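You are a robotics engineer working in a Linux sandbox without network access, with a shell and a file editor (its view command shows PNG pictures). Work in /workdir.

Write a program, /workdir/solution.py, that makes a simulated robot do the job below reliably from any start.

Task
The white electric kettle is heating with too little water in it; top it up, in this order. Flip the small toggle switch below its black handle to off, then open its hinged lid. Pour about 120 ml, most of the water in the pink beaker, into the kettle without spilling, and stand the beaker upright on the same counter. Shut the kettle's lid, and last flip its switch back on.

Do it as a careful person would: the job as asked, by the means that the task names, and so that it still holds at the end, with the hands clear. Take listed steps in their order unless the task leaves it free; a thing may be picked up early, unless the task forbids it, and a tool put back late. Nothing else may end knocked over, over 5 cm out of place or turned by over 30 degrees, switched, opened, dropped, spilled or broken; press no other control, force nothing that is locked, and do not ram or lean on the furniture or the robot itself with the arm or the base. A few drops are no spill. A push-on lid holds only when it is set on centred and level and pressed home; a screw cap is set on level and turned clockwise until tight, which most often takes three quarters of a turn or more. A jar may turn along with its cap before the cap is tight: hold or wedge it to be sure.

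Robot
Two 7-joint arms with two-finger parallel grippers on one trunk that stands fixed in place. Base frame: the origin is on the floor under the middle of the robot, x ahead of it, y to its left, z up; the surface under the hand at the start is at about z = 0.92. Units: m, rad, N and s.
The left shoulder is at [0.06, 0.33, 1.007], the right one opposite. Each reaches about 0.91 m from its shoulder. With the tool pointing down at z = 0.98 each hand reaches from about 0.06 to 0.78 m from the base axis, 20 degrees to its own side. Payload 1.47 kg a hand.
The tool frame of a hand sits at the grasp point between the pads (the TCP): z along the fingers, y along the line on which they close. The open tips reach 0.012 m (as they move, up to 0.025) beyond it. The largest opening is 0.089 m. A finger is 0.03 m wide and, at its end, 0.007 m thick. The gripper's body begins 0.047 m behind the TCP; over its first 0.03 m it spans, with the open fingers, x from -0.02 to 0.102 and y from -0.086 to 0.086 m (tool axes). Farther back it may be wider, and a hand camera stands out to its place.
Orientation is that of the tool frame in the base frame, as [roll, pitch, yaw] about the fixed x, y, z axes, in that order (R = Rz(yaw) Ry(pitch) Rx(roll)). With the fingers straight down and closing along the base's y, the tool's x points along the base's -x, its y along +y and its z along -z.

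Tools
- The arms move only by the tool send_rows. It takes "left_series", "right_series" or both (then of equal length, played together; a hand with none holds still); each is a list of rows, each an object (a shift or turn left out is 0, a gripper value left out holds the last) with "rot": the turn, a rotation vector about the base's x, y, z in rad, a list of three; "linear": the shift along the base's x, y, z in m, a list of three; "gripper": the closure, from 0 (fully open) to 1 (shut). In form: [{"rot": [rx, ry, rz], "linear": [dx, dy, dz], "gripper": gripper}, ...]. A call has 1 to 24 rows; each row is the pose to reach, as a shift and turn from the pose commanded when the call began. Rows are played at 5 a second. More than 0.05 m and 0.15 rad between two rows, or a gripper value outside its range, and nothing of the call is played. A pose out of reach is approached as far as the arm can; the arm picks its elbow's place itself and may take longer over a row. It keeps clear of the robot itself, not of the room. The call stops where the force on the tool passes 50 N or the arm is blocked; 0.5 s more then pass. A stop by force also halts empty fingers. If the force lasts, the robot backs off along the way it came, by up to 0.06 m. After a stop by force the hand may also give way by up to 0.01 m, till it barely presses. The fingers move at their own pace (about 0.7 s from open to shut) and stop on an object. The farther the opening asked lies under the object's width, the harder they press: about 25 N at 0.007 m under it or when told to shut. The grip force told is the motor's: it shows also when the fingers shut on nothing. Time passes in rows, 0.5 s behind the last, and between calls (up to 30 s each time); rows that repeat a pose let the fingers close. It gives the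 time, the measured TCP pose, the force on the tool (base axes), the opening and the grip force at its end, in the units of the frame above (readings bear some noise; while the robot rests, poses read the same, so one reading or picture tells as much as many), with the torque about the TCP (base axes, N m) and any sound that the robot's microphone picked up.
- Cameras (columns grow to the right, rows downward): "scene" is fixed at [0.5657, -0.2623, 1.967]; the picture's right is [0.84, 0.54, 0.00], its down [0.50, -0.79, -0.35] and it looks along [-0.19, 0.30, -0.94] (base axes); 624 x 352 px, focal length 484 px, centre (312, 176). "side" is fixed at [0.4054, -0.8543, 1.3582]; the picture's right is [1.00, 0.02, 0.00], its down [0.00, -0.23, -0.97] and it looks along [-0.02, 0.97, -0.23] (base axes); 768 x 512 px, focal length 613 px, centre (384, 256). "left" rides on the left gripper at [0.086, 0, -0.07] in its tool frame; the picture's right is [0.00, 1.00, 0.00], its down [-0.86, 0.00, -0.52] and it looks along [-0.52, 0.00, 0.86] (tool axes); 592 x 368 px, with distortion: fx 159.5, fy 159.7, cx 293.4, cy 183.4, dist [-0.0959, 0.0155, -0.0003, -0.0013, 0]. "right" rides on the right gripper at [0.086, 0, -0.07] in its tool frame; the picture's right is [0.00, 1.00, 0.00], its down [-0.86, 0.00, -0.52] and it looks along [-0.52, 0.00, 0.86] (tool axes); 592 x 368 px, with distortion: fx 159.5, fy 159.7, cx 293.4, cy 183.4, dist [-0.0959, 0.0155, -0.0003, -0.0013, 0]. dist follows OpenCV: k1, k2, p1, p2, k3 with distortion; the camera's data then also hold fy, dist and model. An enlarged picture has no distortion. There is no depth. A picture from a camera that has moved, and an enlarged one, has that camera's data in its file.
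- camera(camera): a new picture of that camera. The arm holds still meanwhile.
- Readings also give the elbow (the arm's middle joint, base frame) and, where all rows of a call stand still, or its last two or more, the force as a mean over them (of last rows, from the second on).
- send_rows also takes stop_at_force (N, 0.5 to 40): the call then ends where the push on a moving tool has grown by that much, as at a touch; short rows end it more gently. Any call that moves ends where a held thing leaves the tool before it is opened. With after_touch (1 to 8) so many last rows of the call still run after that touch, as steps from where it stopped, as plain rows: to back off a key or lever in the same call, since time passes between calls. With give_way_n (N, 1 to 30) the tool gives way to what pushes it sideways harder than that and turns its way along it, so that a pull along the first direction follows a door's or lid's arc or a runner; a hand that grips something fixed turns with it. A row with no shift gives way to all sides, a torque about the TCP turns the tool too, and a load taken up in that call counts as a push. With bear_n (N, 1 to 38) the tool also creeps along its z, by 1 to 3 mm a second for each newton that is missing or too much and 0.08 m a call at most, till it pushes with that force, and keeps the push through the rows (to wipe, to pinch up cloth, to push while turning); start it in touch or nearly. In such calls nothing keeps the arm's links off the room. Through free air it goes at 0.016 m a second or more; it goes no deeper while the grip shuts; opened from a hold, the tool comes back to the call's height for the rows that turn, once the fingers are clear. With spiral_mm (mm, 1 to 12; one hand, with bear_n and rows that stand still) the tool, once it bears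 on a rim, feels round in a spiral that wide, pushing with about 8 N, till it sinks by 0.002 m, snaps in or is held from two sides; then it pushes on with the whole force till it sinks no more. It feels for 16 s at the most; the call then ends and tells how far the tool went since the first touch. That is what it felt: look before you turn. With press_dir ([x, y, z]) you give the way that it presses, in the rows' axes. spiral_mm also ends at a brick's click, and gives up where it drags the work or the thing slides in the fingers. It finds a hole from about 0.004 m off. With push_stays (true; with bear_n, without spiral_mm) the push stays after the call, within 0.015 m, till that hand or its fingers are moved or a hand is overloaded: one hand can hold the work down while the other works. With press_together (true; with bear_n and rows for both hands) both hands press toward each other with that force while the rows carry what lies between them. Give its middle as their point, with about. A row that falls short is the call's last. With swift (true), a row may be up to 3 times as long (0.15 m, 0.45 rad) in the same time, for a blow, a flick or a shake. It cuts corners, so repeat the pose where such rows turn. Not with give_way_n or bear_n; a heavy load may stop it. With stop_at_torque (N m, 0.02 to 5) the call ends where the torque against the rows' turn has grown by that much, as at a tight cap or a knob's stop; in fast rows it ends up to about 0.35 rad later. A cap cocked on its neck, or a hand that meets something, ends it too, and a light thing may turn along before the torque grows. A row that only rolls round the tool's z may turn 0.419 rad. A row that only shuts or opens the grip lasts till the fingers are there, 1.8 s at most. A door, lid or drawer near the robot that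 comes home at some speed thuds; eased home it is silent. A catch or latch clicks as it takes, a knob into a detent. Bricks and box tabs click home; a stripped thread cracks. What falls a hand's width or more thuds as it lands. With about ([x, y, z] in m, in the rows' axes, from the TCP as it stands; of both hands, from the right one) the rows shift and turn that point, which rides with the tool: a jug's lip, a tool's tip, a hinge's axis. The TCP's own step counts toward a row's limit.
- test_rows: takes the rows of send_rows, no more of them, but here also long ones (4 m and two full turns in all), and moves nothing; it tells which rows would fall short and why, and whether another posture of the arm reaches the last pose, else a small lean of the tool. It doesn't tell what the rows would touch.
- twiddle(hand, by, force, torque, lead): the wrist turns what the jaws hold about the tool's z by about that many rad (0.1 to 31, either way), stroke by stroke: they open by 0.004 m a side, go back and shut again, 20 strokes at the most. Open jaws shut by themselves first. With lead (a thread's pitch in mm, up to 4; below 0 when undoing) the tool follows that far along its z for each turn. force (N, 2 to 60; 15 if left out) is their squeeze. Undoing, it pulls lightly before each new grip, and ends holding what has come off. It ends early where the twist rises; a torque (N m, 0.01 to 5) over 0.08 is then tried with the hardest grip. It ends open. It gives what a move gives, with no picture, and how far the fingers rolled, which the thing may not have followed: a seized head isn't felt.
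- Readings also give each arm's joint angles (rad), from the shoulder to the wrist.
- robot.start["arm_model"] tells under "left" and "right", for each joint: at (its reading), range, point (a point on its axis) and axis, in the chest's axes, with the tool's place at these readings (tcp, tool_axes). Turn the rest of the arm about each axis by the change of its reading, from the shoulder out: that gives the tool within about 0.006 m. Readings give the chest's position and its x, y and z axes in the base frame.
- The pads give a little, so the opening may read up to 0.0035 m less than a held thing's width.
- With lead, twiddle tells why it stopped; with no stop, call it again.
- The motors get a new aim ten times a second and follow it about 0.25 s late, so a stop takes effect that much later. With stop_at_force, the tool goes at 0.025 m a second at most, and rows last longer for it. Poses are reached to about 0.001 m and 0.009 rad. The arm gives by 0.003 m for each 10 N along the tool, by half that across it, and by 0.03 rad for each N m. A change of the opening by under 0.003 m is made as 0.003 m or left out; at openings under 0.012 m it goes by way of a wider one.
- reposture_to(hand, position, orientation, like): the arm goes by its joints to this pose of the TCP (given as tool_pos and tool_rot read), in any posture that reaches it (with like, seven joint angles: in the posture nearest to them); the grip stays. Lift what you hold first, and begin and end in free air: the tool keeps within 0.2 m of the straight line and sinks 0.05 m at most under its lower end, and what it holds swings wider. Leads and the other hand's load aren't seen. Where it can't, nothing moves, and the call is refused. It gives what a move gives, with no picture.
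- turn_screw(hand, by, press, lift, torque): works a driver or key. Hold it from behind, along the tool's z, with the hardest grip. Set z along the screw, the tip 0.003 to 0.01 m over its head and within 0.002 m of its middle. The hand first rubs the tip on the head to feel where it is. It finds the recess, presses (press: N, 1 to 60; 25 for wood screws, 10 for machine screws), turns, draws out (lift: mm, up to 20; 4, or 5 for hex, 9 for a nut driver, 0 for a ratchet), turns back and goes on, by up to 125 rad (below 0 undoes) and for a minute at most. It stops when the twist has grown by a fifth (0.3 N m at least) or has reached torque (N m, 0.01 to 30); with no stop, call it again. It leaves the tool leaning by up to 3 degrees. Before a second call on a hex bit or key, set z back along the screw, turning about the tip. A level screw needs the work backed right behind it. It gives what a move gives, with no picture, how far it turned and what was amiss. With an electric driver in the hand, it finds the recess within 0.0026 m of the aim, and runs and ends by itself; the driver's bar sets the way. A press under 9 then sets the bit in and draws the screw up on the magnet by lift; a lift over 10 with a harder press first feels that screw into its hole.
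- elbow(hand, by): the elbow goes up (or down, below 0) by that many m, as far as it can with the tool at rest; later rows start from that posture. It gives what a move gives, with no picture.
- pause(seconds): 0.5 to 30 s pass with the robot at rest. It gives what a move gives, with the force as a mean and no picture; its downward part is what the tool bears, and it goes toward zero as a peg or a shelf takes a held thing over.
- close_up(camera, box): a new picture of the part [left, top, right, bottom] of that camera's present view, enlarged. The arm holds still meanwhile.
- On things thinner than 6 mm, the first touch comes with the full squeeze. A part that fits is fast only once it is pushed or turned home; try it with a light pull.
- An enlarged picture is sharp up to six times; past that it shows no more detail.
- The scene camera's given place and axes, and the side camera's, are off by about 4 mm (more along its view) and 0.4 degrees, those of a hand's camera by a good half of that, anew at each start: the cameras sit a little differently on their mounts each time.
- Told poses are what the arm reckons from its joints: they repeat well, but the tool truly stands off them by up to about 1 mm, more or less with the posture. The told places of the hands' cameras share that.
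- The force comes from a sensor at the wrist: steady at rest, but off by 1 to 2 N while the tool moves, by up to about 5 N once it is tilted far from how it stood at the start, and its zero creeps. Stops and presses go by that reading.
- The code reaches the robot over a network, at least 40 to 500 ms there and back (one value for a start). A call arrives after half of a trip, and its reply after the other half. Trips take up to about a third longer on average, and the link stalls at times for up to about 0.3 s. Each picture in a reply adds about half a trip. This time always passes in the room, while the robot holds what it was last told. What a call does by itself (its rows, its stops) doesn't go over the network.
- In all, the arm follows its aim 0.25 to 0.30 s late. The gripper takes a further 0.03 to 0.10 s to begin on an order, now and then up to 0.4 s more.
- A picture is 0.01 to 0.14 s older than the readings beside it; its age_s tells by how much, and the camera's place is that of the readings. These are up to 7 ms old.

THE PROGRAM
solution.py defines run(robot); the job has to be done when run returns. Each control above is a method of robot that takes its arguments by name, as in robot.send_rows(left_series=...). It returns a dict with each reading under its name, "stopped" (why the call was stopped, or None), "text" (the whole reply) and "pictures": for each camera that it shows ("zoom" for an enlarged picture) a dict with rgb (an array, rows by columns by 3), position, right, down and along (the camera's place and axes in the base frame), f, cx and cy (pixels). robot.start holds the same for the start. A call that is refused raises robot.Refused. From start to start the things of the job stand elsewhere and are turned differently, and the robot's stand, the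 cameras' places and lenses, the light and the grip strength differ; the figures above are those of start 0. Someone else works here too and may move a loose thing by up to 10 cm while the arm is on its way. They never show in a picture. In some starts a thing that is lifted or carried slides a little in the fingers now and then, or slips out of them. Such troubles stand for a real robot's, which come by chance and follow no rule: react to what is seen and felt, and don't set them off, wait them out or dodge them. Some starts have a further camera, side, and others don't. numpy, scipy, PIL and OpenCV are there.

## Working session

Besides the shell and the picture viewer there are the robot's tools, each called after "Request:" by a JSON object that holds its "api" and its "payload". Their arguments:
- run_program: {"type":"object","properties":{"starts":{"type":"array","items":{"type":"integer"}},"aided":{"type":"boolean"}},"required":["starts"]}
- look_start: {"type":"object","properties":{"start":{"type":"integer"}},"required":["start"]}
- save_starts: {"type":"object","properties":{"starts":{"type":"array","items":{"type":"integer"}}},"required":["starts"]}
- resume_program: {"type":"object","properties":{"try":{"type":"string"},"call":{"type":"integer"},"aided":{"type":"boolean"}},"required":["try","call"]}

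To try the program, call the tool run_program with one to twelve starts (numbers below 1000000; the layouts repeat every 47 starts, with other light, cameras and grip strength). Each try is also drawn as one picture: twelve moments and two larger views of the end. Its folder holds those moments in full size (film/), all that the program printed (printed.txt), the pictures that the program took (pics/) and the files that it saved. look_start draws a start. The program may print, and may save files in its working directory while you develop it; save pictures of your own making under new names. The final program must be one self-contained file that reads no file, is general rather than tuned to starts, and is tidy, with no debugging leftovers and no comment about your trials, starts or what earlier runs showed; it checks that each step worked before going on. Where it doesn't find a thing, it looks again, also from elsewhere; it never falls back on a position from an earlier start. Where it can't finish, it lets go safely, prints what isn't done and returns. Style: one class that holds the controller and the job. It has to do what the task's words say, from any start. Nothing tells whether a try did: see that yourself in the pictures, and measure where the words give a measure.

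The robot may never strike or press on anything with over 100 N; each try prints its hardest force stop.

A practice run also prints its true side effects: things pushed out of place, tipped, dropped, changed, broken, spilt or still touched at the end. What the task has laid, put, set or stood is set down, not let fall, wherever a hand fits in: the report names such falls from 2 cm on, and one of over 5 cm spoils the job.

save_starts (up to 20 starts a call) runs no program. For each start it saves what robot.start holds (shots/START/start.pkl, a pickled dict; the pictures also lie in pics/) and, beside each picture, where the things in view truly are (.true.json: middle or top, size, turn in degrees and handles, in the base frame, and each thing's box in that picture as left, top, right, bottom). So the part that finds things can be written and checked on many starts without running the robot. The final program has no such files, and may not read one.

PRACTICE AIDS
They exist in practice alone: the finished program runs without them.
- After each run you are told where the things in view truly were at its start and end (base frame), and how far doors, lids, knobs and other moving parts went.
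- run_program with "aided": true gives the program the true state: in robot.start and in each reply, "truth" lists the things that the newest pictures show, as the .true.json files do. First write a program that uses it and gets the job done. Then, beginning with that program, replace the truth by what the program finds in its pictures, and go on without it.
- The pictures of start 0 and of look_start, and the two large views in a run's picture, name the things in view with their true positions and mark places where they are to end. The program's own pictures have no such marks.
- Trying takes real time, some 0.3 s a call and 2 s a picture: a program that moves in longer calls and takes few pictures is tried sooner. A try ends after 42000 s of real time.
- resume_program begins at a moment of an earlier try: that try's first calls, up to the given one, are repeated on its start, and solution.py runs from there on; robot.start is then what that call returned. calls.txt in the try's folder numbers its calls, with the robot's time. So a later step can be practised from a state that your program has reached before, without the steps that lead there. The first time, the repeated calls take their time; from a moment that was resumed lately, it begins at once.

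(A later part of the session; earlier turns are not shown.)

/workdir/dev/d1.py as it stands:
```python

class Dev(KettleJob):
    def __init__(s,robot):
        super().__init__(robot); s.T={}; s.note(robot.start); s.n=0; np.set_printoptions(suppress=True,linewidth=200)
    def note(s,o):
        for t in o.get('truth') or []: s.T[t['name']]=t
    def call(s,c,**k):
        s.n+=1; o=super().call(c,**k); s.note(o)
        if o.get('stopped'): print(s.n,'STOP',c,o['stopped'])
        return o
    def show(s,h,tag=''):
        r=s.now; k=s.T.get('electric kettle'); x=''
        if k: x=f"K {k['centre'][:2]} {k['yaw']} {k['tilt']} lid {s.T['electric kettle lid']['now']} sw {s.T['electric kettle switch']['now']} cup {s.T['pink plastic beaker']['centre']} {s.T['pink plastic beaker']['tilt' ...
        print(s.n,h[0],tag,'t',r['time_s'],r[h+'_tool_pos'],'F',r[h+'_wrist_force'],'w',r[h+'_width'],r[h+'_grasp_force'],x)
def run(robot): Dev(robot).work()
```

```bash
cd /workdir; ls; wc -l src/*.py dev/d1.py; cat src/00_head.py src/10_robot.py src/20_model.py
```

```text
dev
pics
runs
shots
solution.py
src
start0
   50 src/00_head.py
  147 src/10_robot.py
  250 src/20_model.py
  209 src/30_vision.py
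  160 src/35_kettle.py
  112 src/40_paths.py
  358 src/50_job.py
   15 dev/d1.py
 1301 total
"""Top up the electric kettle: switch off, lid open, pour 120 ml, lid shut, switch on."""
import itertools

import cv2
import numpy as np
from scipy import ndimage
from scipy.optimize import brentq, least_squares
from scipy.spatial.transform import Rotation

UP = np.array([0.0, 0.0, 1.0])
COUNTER = 0.92
WANTED_ML, SHORT_ML, MOST_TILT = 120.0, 12.0, np.radians(88)
BRIM, POUR_STEP, POUR_HOLD = 0.004, np.radians(3), 8

# The hand: largest opening, opening for small things, how far the last joint lies behind the TCP,
# and the lower corner of the pads in the tool frame.
SPAN, AJAR, WRIST = 0.089, 0.045, 0.247
PAD_CORNER = np.array([-0.015, 0, 0.0235])
HANDS, AXES = ("left", "right"), ("right", "down", "along")
PARKED = {hand: np.array([-0.15, -0.6, 0.0, 1.15, 0.0, 1.5, 0.0]) for hand in HANDS}

# The kettle, from its axis. "Ahead" is toward the spout; heights are in the base frame.
FOOT_R, BASE_R, BASE_Z = 0.078, 0.092, COUNTER + 0.023
RIM_R, RIM_Z, SPOUT_AHEAD = 0.060, COUNTER + 0.212, 0.079
LID_R, LID_Z, LID_AHEAD, LID_OPEN = 0.0585, COUNTER + 0.215, 0.043, np.radians(82)
HINGE_AHEAD = -0.0615
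KNOB_Z, KNOB_AHEAD = COUNTER + 0.237, 0.013
PARTS = ["lid", "foot", "base", "handle", "paddle"]

# Its switch: a paddle on a pivot, down when on. Lengths run outward from the pivot.
SWITCH_BEARING, SWITCH_THROW = np.radians(120), np.radians(14)
PIVOT_R, PIVOT_Z = 0.073, COUNTER + 0.038
PADDLE_IN, PADDLE_OUT, PADDLE_HALF, PADDLE_TOP, LAMP_AT = 0.025, 0.055, 0.013, 0.003, 0.036

# The beaker: height, outer radii at rim and foot, thickness of wall and bottom.
CUP_H, CUP_R, CUP_FOOT_R, CUP_WALL, CUP_FLOOR = 0.095, 0.036, 0.0265, 0.0015, 0.003

# The openings between which the fingers have hold of each thing.
PADDLE_GRIP, KNOB_GRIP, CUP_GRIP = (0.021, 0.040), (0.019, 0.029), (0.059, 0.076)


class KettleJob:
    """The controller and the job. A pose is (position, rotation matrix); angles are in rad."""

    class Failed(Exception):
        """A step could not be done."""

    class Dropped(Failed):
        """The beaker has left the fingers."""

    def __init__(self, robot):
        self.robot = robot
        self.now, self.clicks = dict(robot.start), 0
        self.random = np.random.default_rng(0)
        chest = np.array(robot.start["chest position"])
        self.arms = {hand: self.load_arm(robot.start["arm_model"][hand], chest) for hand in HANDS}
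        self.cameras = {name: self.load_camera(name, view)
                        for name, view in robot.start["pictures"].items()}
        self.edges = self.kettle_edges()
        self.kettle, self.kettle_yaw, self.lid_angle = None, None, 0.0
        self.lit, self.cup = None, None
        self.holder, self.in_hand, self.grip_yaw = None, None, None
        self.contents, self.poured = 0.0, 0.0

    # ------------------------------------------------------------------ readings and moves

    def call(self, control, **arguments):
        reply = getattr(self.robot, control)(**arguments)
        self.now.update(reply)
        self.clicks += "click" in reply["text"].partition("heard:")[2]
        return reply

    def pose(self, hand):
        rotation = Rotation.from_euler("xyz", self.now[f"{hand}_tool_rot"])
        return np.array(self.now[f"{hand}_tool_pos"]), rotation.as_matrix()

    def joints(self, hand):
        return np.array(self.now[f"{hand}_joint angles"])

    def width(self, hand):
        return float(np.clip(self.now[f"{hand}_width"], 0, SPAN))

    def force(self, hand):
        return np.array(self.now[f"{hand}_wrist_force"])

    def send(self, hand, poses, start=None, width=None, **how):
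        """Play these poses as rows from the commanded pose start; tell why they were stopped."""
        start = start or self.pose(hand)
        grip = {} if width is None else {"gripper": float(np.clip(1 - width / SPAN, 0, 1))}
        for first in range(0, len(poses), 24):
            part = poses[first:first + 24]
            rows = [{"linear": (position - start[0]).tolist(),
                     "rot": Rotation.from_matrix(rotation @ start[1].T).as_rotvec().tolist(), **grip}
                    for position, rotation in part]
            stopped = self.call("send_rows", **{f"{hand}_series": rows}, **how)["stopped"]
            if stopped:
                return stopped
            start = part[-1]
        return None

    def paced(self, start, corners, step, spin):
        """Rows through these poses, none longer than step or turning more than spin."""
        rows = []
        for corner in corners:
            angle = Rotation.from_matrix(corner[1] @ start[1].T).magnitude()
            steps = max(np.linalg.norm(corner[0] - start[0]) / step, angle / spin, 1)
            rows += self.blend(start, corner, int(np.ceil(steps - 1e-6)))
            start = corner
        return rows

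    def move(self, hand, *corners, step=0.025, spin=0.09, width=None):
        """Go through free air by straight lines, and make sure that the hand got there."""
        for _ in range(5):
            stopped = self.send(hand, self.paced(self.pose(hand), corners, step, spin), width=width)
            (position, rotation), corners = self.pose(hand), corners[-1:]
            missed = (np.linalg.norm(position - corners[0][0])
                      + 0.1 * Rotation.from_matrix(rotation @ corners[0][1].T).magnitude())
            if stopped or missed < 0.003 or missed > 0.04:
                break
            print("DBG missed", hand, round(missed, 4), (position - corners[0][0]).round(4))
        if stopped or missed > 0.008:
            raise self.Failed(f"the {hand} hand did not get where it was sent ({stopped})")

    def grip(self, hand, width, **how):
        if abs(self.width(hand) - width) > 0.002:
            self.send(hand, [self.pose(hand)] * 4, width=width, **how)

    def press(self, hand, force, rows=8, **how):
        """Push straight down with this force."""
        self.send(hand, [self.pose(hand)] * rows, bear_n=force, press_dir=[0, 0, -1], **how)
        self.show(hand, f"press {force}")

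    def lift_off(self, hand):
        """Rise straight up from what the hand has pressed on."""
        self.move(hand, self.backed(self.pose(hand), 0, 0.015), step=0.006)

    def draw_off(self, hand, width):
        """Open the fingers, then go back along them and up."""
        self.grip(hand, width)
        pose = self.pose(hand)
        self.move(hand, self.backed(pose, 0.06, 0.03), self.backed(pose, 0.06, 0.08), step=0.016)

    def route(self, hand, goal):
        """Postures that lead to goal with room to spare when the joints turn evenly, or None."""
        start, balls = self.joints(hand), self.hand_balls(self.width(hand))
        at_ends = self.clearance(hand, np.array([start, goal]), balls).min()
        need = min(0.025, 0.7 * at_ends, at_ends)
        middle = 0.5 * (start + goal)
        raised = np.concatenate([middle[:1], PARKED[hand][1:4], middle[4:]])
        ways = [[], [raised], [PARKED[hand]]]
        ways += [[self.random.normal(raised, 0.4)] for _ in range(40)]
        arm = self.arms[hand]
        for way in ways:
            stops = [start] + [np.clip(via, arm["low"], arm["high"]) for via in way] + [goal]
            line = np.vstack([np.linspace(a, b, 30) for a, b in zip(stops, stops[1:])])
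            if self.clearance(hand, line, balls).min() >= need - 0.001:
                return [joints for a, b in zip(stops, stops[1:]) for joints in self.legs(hand, a, b)]
        return None

    def legs(self, hand, start, goal):
        """Postures up to goal, so close together that the tool keeps near a line between them."""
        curve = self.forward(hand, np.linspace(start, goal, 9))[0]
        bow = np.linalg.norm(curve - np.linspace(curve[0], curve[-1], 9), axis=1).max()
        sag = curve[[0, -1], 2].min() - curve[:, 2].min()
        if abs(goal - start).max() < 2.6 and bow < 0.12 and sag < 0.03:
            return [goal]
        middle = 0.5 * (start + goal)
        return self.legs(hand, start, middle) + self.legs(hand, middle, goal)

    def reposture(self, hand, goal):
        """Take the empty hand to this posture. False if there is no way."""
        if np.abs(goal - self.joints(hand)).max() < 0.03:
            return True
        for joints in self.route(hand, goal) or []:
            position, rotation = self.forward(hand, joints)[:2]
            try:
                reply = self.call("reposture_to", hand=hand, position=position.tolist(), like=joints.tolist(),
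                                  orientation=Rotation.from_matrix(rotation).as_euler("xyz").tolist())
            except self.robot.Refused as why:
                print("DBG refused", why)
                return False
            if reply["stopped"] or np.abs(joints - self.joints(hand)).max() > 0.4:
                print("DBG off", reply["stopped"], joints, self.joints(hand))
                return False
        return np.abs(goal - self.joints(hand)).max() < 0.4

    def park(self, hand):
        if not any(self.reposture(hand, PARKED[hand]) for _ in range(3)):
            raise self.Failed(f"the {hand} arm can't get out of the way")

    def begin(self, hand, ways):
        """Bring the arm to the start of the best way that it can get to; give that way's note."""
        for _, note, trail in ways[:6]:
            if self.reposture(hand, trail[0]):
                return note
        raise self.Failed(f"there is no clear way for the {hand} arm")

    # ------------------------------------------------------------------ geometry

    @staticmethod
    def turn(axis, angle):
        return Rotation.from_rotvec(np.asarray(axis) * angle).as_matrix()

    @staticmethod
    def heading(angle):
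        return np.stack([np.cos(angle), np.sin(angle), np.zeros_like(angle, dtype=float)], -1)

    @classmethod
    def aim(cls, yaw, pitch, roll=0.0):
        """Tool rotation: fingers along yaw and pitched down, camera on top at no roll."""
        z = cls.heading(yaw) * np.cos(pitch) - UP * np.sin(pitch)
        x = cls.heading(yaw) * np.sin(pitch) + UP * np.cos(pitch)
        return np.column_stack([x, np.cross(z, x), z]) @ cls.turn(UP, roll)

    @classmethod
    def swing(cls, pose, point, axis, angle):
        """The pose turned about the line through point."""
        turn = cls.turn(axis, angle)
        return point + turn @ (pose[0] - point), turn @ pose[1]

    @staticmethod
    def backed(pose, back, up=0.0):
        """The pose drawn back along the fingers and raised."""
        return pose[0] - pose[1][:, 2] * back + UP * up, pose[1]

    @classmethod
    def blend(cls, start, end, steps):
        """Evenly spaced poses after start, up to end."""
        spin = Rotation.from_matrix(end[1] @ start[1].T).as_rotvec()
        return [(start[0] + (end[0] - start[0]) * t, cls.turn(spin, t) @ start[1])
                for t in np.arange(1, steps + 1) / steps]

    @property
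    def ahead(self):
        return self.heading(self.kettle_yaw)

    @property
    def hinge(self):
        """A point on the lid's hinge, and the axis about which it opens."""
        return self.on_kettle(HINGE_AHEAD, 0, LID_Z), np.cross(self.ahead, UP)

    @property
    def pivot(self):
        """The switch's pivot, its outward direction, and the axis about which it goes on."""
        out = self.heading(self.kettle_yaw + SWITCH_BEARING)
        return self.kettle + out * PIVOT_R + UP * PIVOT_Z, out, np.cross(UP, out)

    def on_kettle(self, ahead, across, height):
        parts = (ahead, self.ahead), (across, np.cross(self.ahead, UP)), (height, UP)
        return self.kettle + sum(np.multiply.outer(size, axis) for size, axis in parts)

    def on_lid(self, ahead, across, height, angle):
        point, axis = self.hinge
        return point + (self.on_kettle(ahead, across, height) - point) @ self.turn(axis, angle).T

    def on_switch(self, outward, across, above, angle):
        point, out, axis = self.pivot
        parts = (outward, out), (across, axis), (above, UP)
        flat = sum(np.multiply.outer(size, way) for size, way in parts)
        return point + flat @ self.turn(axis, angle).T

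    # ------------------------------------------------------------------ arm model

    def load_arm(self, model, chest):
        axes = np.array(model["axis"])
        axes /= np.linalg.norm(axes, axis=1, keepdims=True)
        cross = np.array([np.cross(np.eye(3), axis) for axis in axes])
        low, high = np.array(model["range"]).T
        low, high = low + 0.1, high - 0.1
        low[5], high[5], high[3] = -1.25, 2.65, 2.66  # wrist not folded up, elbow not straight
        return dict(at=np.array(model["at"]), axes=axes, cross=cross, low=low, high=high,
                    points=np.array(model["point"]) + chest, tcp=np.array(model["tcp"]) + chest,
                    tool=Rotation.from_matrix(np.array(model["tool_axes"]).T).as_matrix())

    def forward(self, hand, joints):
        """Tool position and rotation, joint points and joint axes, for rows of joint angles."""
        arm = self.arms[hand]
        angle = (joints - arm["at"])[..., None, None]
        steps = (np.eye(3) + np.sin(angle) * arm["cross"]
                 + (1 - np.cos(angle)) * (arm["cross"] @ arm["cross"]))
        rot, shift, points, axes = np.eye(3), np.zeros(joints.shape[:-1] + (3,)), [], []
        for i, (point, axis) in enumerate(zip(arm["points"], arm["axes"])):
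            points.append(rot @ point + shift)
            rot = rot @ steps[..., i, :, :]
            shift = points[-1] - rot @ point
            axes.append(rot @ axis)
        return rot @ arm["tcp"] + shift, rot @ arm["tool"], np.stack(points, -2), np.stack(axes, -2)

    def inverse(self, hand, position, rotation, joints, rounds):
        """Joint angles reached by the least motion, as the arm does it, and what is missed."""
        arm = self.arms[hand]
        for i in range(rounds + 1):
            tcp, tool, points, axes = self.forward(hand, joints)
            spin = Rotation.from_matrix(rotation @ tool.transpose(0, 2, 1)).as_rotvec()
            error = np.hstack([position - tcp, 0.25 * spin])
            if i == rounds:
                return joints, np.linalg.norm(error, axis=1)
            jac = np.concatenate([np.cross(axes, tcp[:, None] - points), 0.25 * axes], 2)
            normal = jac.transpose(0, 2, 1) @ jac + 1e-4 * np.eye(6)
            step = (jac @ np.linalg.solve(normal, error[..., None]))[..., 0]
            step *= 0.4 / np.maximum(np.abs(step).max(1, keepdims=True), 0.4)
            joints = np.clip(joints + step, arm["low"], arm["high"])

    @staticmethod
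    def hand_balls(width):
        """Balls (x, y, z, radius) in the tool frame that cover the gripper at this opening."""
        shut, half = 1 - width / SPAN, width / 2
        tip = 0.012 + 0.013 * np.sqrt(shut)
        balls = [(0, 0, -0.068, 0.023), (0.092, 0, -0.080, 0.019), (0.062, 0, -0.098, 0.012)]
        for s in (-1, 1):
            for x in (-0.011, 0.011):
                balls += [(x, s * (half + 0.0035), tip - 0.004, 0.0045),
                          (x * 0.85, s * (half + 0.006), tip - 0.014, 0.0065),
                          (x * 0.85, s * (half + 0.006), tip - 0.028, 0.0065)]
            balls += [(0, s * (half + 0.009), tip - 0.046, 0.013),
                      (0, s * (0.077 - 0.034 * shut ** 1.5), -0.064 + 0.027 * shut, 0.011),
                      (0, s * (0.064 - 0.030 * shut ** 1.2), -0.048 + 0.015 * shut, 0.011),
                      (0, s * 0.031, -0.068, 0.023), (0, s * 0.026, -0.098, 0.030),
                      (0, s * 0.019, -0.128, 0.036),
                      (-0.038, s * 0.010, -0.097, 0.017), (-0.038, s * 0.010, -0.114, 0.017)]
        return np.array(balls)

    def body(self, hand, joints, tool_balls):
        """Centres and radii of the balls over the arm (from the shoulder out) and the hand."""
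        tcp, tool, points, axes = self.forward(hand, joints)
        shoulder, elbow, wrist = points[..., 1, :], points[..., 3, :], points[..., 5, :]
        fore, side, back = axes[..., 4, :], -axes[..., 5, :], -tool[..., 2]
        fore = fore * np.sign(((wrist - elbow) * fore).sum(-1, keepdims=True))
        links = [(0.5 * (shoulder + elbow), 0.08), (elbow, 0.085),
                 (wrist - 0.31 * fore, 0.06), (wrist - 0.25 * fore, 0.055),
                 (wrist - 0.19 * fore, 0.05), (wrist - 0.13 * fore + 0.03 * side, 0.042),
                 (wrist - 0.07 * fore + 0.058 * side, 0.035), (wrist + 0.055 * side, 0.045),
                 (wrist, 0.045), (0.5 * (wrist + tcp + WRIST * back), 0.045),
                 (tcp + WRIST * back, 0.047), (tcp + 0.205 * back, 0.043), (tcp + 0.165 * back, 0.042)]
        held = tcp[..., None, :] + tool_balls[:, :3] @ np.swapaxes(tool, -1, -2)
        return ((np.stack([centre for centre, _ in links], -2), np.array([r for _, r in links])),
                (held, tool_balls[:, 3]))

    # ------------------------------------------------------------------ clearance

    @staticmethod
    def outside(*excess):
        """Signed distance to a solid, from how far a point lies beyond each of its bounds."""
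        excess = np.stack(np.broadcast_arrays(*excess))
        return np.linalg.norm(np.maximum(excess, 0), axis=0) + np.minimum(excess.max(0), 0)

    def room_gap(self, centres, mind_cup):
        """Distance from these points to the kettle, the beaker and what stands round them."""
        if self.kettle is None:
            return self.outside(0.4 - centres[..., 0], centres[..., 2] - COUNTER - 0.25)
        off, z = centres - self.kettle, centres[..., 2]
        x, y = off[..., 0], off[..., 1]
        ahead, across, radial = off @ self.ahead, off @ self.hinge[1], np.hypot(x, y)
        wall = FOOT_R + (RIM_R - FOOT_R) * np.clip((z - BASE_Z) / (RIM_Z - BASE_Z), 0, 1)
        point, axis = self.hinge
        lid = (centres - point) @ self.turn(axis, self.lid_angle) + point - self.kettle
        gaps = [z - COUNTER,
                self.outside(radial - BASE_R, z - BASE_Z),
                self.outside(radial - wall, z - RIM_Z),
                self.outside(np.hypot(ahead - 0.055, across) - 0.024, abs(z - RIM_Z + 0.02) - 0.02),
                self.outside(abs(ahead + 0.1) - 0.04, abs(across) - 0.013, z - RIM_Z + 0.01),
                self.outside(np.hypot(lid[..., 0], lid[..., 1]) - LID_R, lid @ self.ahead - LID_AHEAD,
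                             abs(lid[..., 2] - LID_Z) - 0.005),
                # Kept free for the wall and for the appliances in the kettle's row.
                0.18 - x,
                self.outside(-0.21 - x, 0.17 - y, z - COUNTER - 0.13),
                self.outside(-0.10 - x, y + 0.25, z - COUNTER - 0.33),
                self.outside(0.72 - abs(y), z - COUNTER - 0.30)]
        if mind_cup and self.cup is not None:
            to_cup = np.linalg.norm(centres[..., :2] - self.cup[:2], axis=-1)
            gaps.append(self.outside(to_cup - CUP_R, z - COUNTER - CUP_H))
        return np.min(gaps, 0)

    def clearance(self, hand, joints, tool_balls, mind_cup=True, other=None):
        """Least free space round arm and hand beyond their margins, for rows of joint angles."""
        (arm, arm_r), (tool, tool_r) = self.body(hand, joints, tool_balls)
        gaps = [self.room_gap(tool, mind_cup) - tool_r,
                self.room_gap(arm, True) - arm_r - 0.008,
                arm[..., 2] - arm_r - COUNTER - 0.05]  # low things lie about on the counter
        both, both_r = np.concatenate([arm, tool], -2), np.concatenate([arm_r, tool_r])
        gaps.append(np.hypot(both[..., 0] + 0.095, both[..., 1]) - both_r - 0.045)  # the trunk
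        shoulder = self.arms[hand]["points"][1]
        for centre, radius in (shoulder, 0.11), (arm[..., :1, :], 0.09), (arm[..., 1:2, :], 0.09):
            gaps.append(np.linalg.norm(both[..., 7:, :] - centre, axis=-1) - both_r[7:] - radius)
        gaps = np.min([gap.min(-1) for gap in gaps], 0)
        name = "left" if hand == "right" else "right"
        other = other or (self.joints(name), self.hand_balls(min(self.width(name), SPAN)))
        (arm, arm_r), (tool, tool_r) = self.body(name, *other)
        rest = np.vstack([arm, tool, self.arms[name]["points"][1]])
        rest_r = np.concatenate([arm_r + 0.01, tool_r, [0.12]])
        flat = both.reshape(-1, 3)
        apart = np.sqrt(np.maximum((flat ** 2).sum(1)[:, None] + (rest ** 2).sum(1) - 2 * flat @ rest.T, 0))
        apart = (apart - rest_r).min(1).reshape(both.shape[:-1]) - both_r
        return np.minimum(gaps, apart.min(-1) - 0.012)

    # ------------------------------------------------------------------ planning

    def trace(self, hand, paths, joints):
        """The joint angles along each path from these postures, and whether it can be followed."""
        trail, good = [], np.ones(len(joints), bool)
        for step in zip(*paths):
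            position, rotation = (np.array(part) for part in zip(*step))
            moved, missed = self.inverse(hand, position, rotation, joints, 3)
            good &= (missed < 0.002) & (np.abs(moved - joints).max(1) < 0.7)
            trail.append(joints := moved)
        return np.stack(trail, 1), good

    def postures(self, hand, poses, count=14):
        """Differing postures for each pose: the pose's index and the joint angles."""
        arm = self.arms[hand]
        seeds = self.random.uniform(arm["low"], arm["high"], (len(poses), count, 7))
        seeds[..., :4] = self.random.normal(PARKED[hand][:4], (0.7, 0.5, 0.6, 0.4), seeds[..., :4].shape)
        seeds[:, 0] = self.joints(hand)
        index = np.repeat(np.arange(len(poses)), count)
        position, rotation = (np.array(part)[index] for part in zip(*poses))
        joints, missed = self.inverse(hand, position, rotation, seeds.reshape(-1, 7), 22)
        return index[missed < 5e-4], joints[missed < 5e-4]

    def rate(self, hand, trail, gap):
        """What a way costs: little room, joints near their ends, and fast turning joints."""
        arm = self.arms[hand]
        slack = np.minimum(trail - arm["low"], arm["high"] - trail).min((1, 2))
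        jerk = np.abs(np.diff(trail, axis=1)).max((1, 2), initial=0)
        travel = np.abs(trail[:, 0] - self.joints(hand)).sum(1)
        return (3 * np.exp(-gap / 0.006) + 3 * np.maximum(0.25 - slack, 0)
                + 1.5 * np.maximum(jerk - 0.25, 0) + 0.03 * travel)

    def plan(self, hand, options, balls, gaps=None, count=14):
        """Rank ways to follow one of the options (cost, path, note): (cost, note, joint trail).

        So many postures are tried for each option; with count 0, only the present one.
        """
        index, joints = np.arange(len(options)), np.tile(self.joints(hand), (len(options), 1))
        if count and options:
            index, joints = self.postures(hand, [path[0] for _, path, _ in options], count)
        if not len(index):
            return []
        trail, good = self.trace(hand, [options[i][1] for i in index], joints)
        index, trail = index[good], trail[good]
        if not len(index):
            return []
        gap = np.array([gaps(options[i][2], way) if gaps else self.clearance(hand, way, balls).min()
                        for i, way in zip(index, trail)])
        cost = self.rate(hand, trail, gap) + [options[i][0] for i in index]
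        self.dbg = [(cost[k], gap[k], options[index[k]][2], trail[k]) for k in np.argsort(cost)]
        return [(cost[k], options[index[k]][2], trail[k]) for k in np.argsort(cost) if gap[k] > 0.002]
```

```bash
cd /workdir; cat src/40_paths.py
```

```text
    # ------------------------------------------------------------------ poses and paths

    def through(self, *stops):
        """A path for planning: the first pose, then (pose, steps) for each leg."""
        path = [stops[0]]
        for pose, steps in stops[1:]:
            path += self.blend(path[-1], pose, steps)
        return path

    def pinch_pose(self, askew, pitch):
        """Pads on both sides of the lowered paddle, their low corner clear of the counter."""
        yaw = self.kettle_yaw + SWITCH_BEARING - np.pi + askew
        rotation = self.aim(yaw, pitch)
        overlap = -0.008 if askew else 0.002  # held askew over its length, it would turn the kettle
        corner = self.on_switch(0.042, 0, 0, SWITCH_THROW) + overlap * self.heading(yaw)
        corner[2] = COUNTER + 0.0105
        return corner - rotation @ PAD_CORNER, rotation

    def switch_path(self, note, on):
        """The way to the paddle, and on to where it is flipped."""
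        low = self.pinch_pose(*note)
        high = self.swing(low, *self.pivot[::2], -SWITCH_THROW)
        first, last = (high, low) if on else (low, high)
        return self.through(self.backed(first, 0.06, 0.09), (self.backed(first, 0.04, 0.012), 3),
                            (first, 2), (last, 1), (self.backed(last, 0.06, 0.03), 3),
                            (self.backed(last, 0.06, 0.08), 2))

    def knob_pose(self, yaw, pitch, angle):
        """Pads on both sides of the knob, with the lid open by angle."""
        yaw += self.kettle_yaw - np.pi / 2
        rotation = self.aim(yaw, pitch)
        corner = self.on_kettle(KNOB_AHEAD, 0, KNOB_Z - 0.012) + 0.004 * self.heading(yaw)
        return self.swing((corner - rotation @ PAD_CORNER, rotation), *self.hinge, angle)

    def lid_path(self, yaw, pitch):
        """The way to the knob of the shut lid, along its arc and off it, and the lid's angles on it."""
        angles = np.linspace(0, LID_OPEN, 11)
        arc = [self.knob_pose(yaw, pitch, angle) for angle in angles]
        path = [self.backed(arc[0], 0.06, 0.08), self.backed(arc[0], 0.06, 0.03), *arc,
                self.backed(arc[-1], 0.06, 0.03), self.backed(arc[-1], 0.06, 0.08)]
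        return path, [0, 0, *angles, LID_OPEN, LID_OPEN]

    def spout_pose(self, yaw, pitch):
        """The shut fingers laid across the tip of the spout."""
        yaw += self.kettle_yaw - np.pi / 2
        rotation = self.aim(yaw, pitch, -np.pi / 2)
        touch = self.on_kettle(SPOUT_AHEAD - 0.006, 0, RIM_Z) + 0.002 * self.heading(yaw)
        return touch - rotation @ [0, -0.007, 0.024], rotation

    @classmethod
    def cup_in_hand(cls, pitch):
        """The pose of the beaker's rim in the tool frame, for a grip pitched down so far."""
        rotation = cls.aim(0.0, pitch).T
        return np.array([0, 0, 0.008]) + 0.041 * rotation[:, 2], rotation

    @staticmethod
    def holding(cup_pose, in_hand):
        """The tool pose that gives the held beaker this pose."""
        rotation = cup_pose[1] @ in_hand[1].T
        return cup_pose[0] - rotation @ in_hand[0], rotation

    def upright(self, place, yaw, lift=0.0):
        """The pose of the beaker's rim when it stands at place, or hangs so far over it."""
        return np.array([place[0], place[1], COUNTER + CUP_H + lift]), self.turn(UP, yaw)

    def pouring(self, yaw, toward, tilt):
        """The pose of the beaker's rim when it is tilted over the open kettle."""
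        way = self.heading(yaw + toward)
        height = np.interp(np.degrees(tilt), [0, 20, 40, 60, 90], [0.112, 0.102, 0.074, 0.060, 0.055])
        lip = self.on_kettle(0.012, 0, RIM_Z + height) - 0.010 * way
        return self.swing((lip - CUP_R * way, self.turn(UP, yaw)), lip, np.cross(UP, way), tilt)

    def waiting(self, yaw):
        """The pose of the beaker's rim beside the kettle, high enough to pass over it."""
        beside = self.kettle + 0.07 * self.ahead - 0.15 * self.hinge[1]
        return self.upright(beside, yaw, self.pouring(yaw, 0, 0)[0][2] - COUNTER - CUP_H)

    @staticmethod
    def cup_balls(in_hand):
        """Balls in the tool frame that cover the held beaker."""
        ring = [(np.cos(a), np.sin(a)) for a in np.arange(10) * np.pi / 5]
        points = [((radius - 0.008) * c, (radius - 0.008) * s, -depth) for c, s in ring
                  for depth in np.linspace(0.005, CUP_H - 0.005, 6)
                  for radius in [np.interp(depth, [0, CUP_H], [CUP_R, CUP_FOOT_R])]]
        return np.column_stack([in_hand[0] + np.array(points) @ in_hand[1].T, np.full(len(points), 0.009)])

    def grip_path(self, yaw, pitch):
        grip = self.holding(self.upright(self.cup, yaw), self.cup_in_hand(pitch))
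        return [self.backed(grip, 0.07, 0.09), self.backed(grip, 0.07, 0.01), grip]

    def held_path(self, start, in_hand, *legs):
        """The tool's path on from start that takes the beaker's rim by these legs (pose, steps)."""
        return self.through(start, *[(self.holding(pose, in_hand), steps) for pose, steps in legs])[1:]

    def pour_options(self, start, yaw, in_hand):
        """The ways from the beaker's place through the pour: (cost, path, note)."""
        for pour_yaw, toward in itertools.product(np.radians([-165, -150, -135]) + self.kettle_yaw,
                                                  np.radians([-45, -60, -75])):
            legs = [(self.upright(self.cup, yaw, 0.16), 3), (self.waiting(pour_yaw), 7),
                    (self.pouring(pour_yaw, toward, 0.0), 4)]
            legs += [(self.pouring(pour_yaw, toward, tilt), 1) for tilt in np.radians(range(8, 89, 8))]
            yield max(0.0, -1.1 - toward), self.held_path(start, in_hand, *legs), (pour_yaw, toward)

    def put_options(self, hand, start, places, in_hand):
        """The ways from start to stand the beaker at one of the places: (cost, path, note)."""
        shoulder = self.arms[hand]["points"][1]
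        for (rank, place), askew in itertools.product(enumerate(places), np.radians([-40, -25, -10, 10, 30, 50])):
            yaw = np.arctan2(*(place - shoulder)[1::-1]) + askew * np.sign(shoulder[1])
            path = self.held_path(start, in_hand, (self.upright(place, yaw, 0.06), 10),
                                  (self.upright(place, yaw, 0.01), 2))
            yield 0.3 * rank, path + [self.backed(path[-1], 0.07, 0.01), self.backed(path[-1], 0.07, 0.09)], (place, yaw)
```

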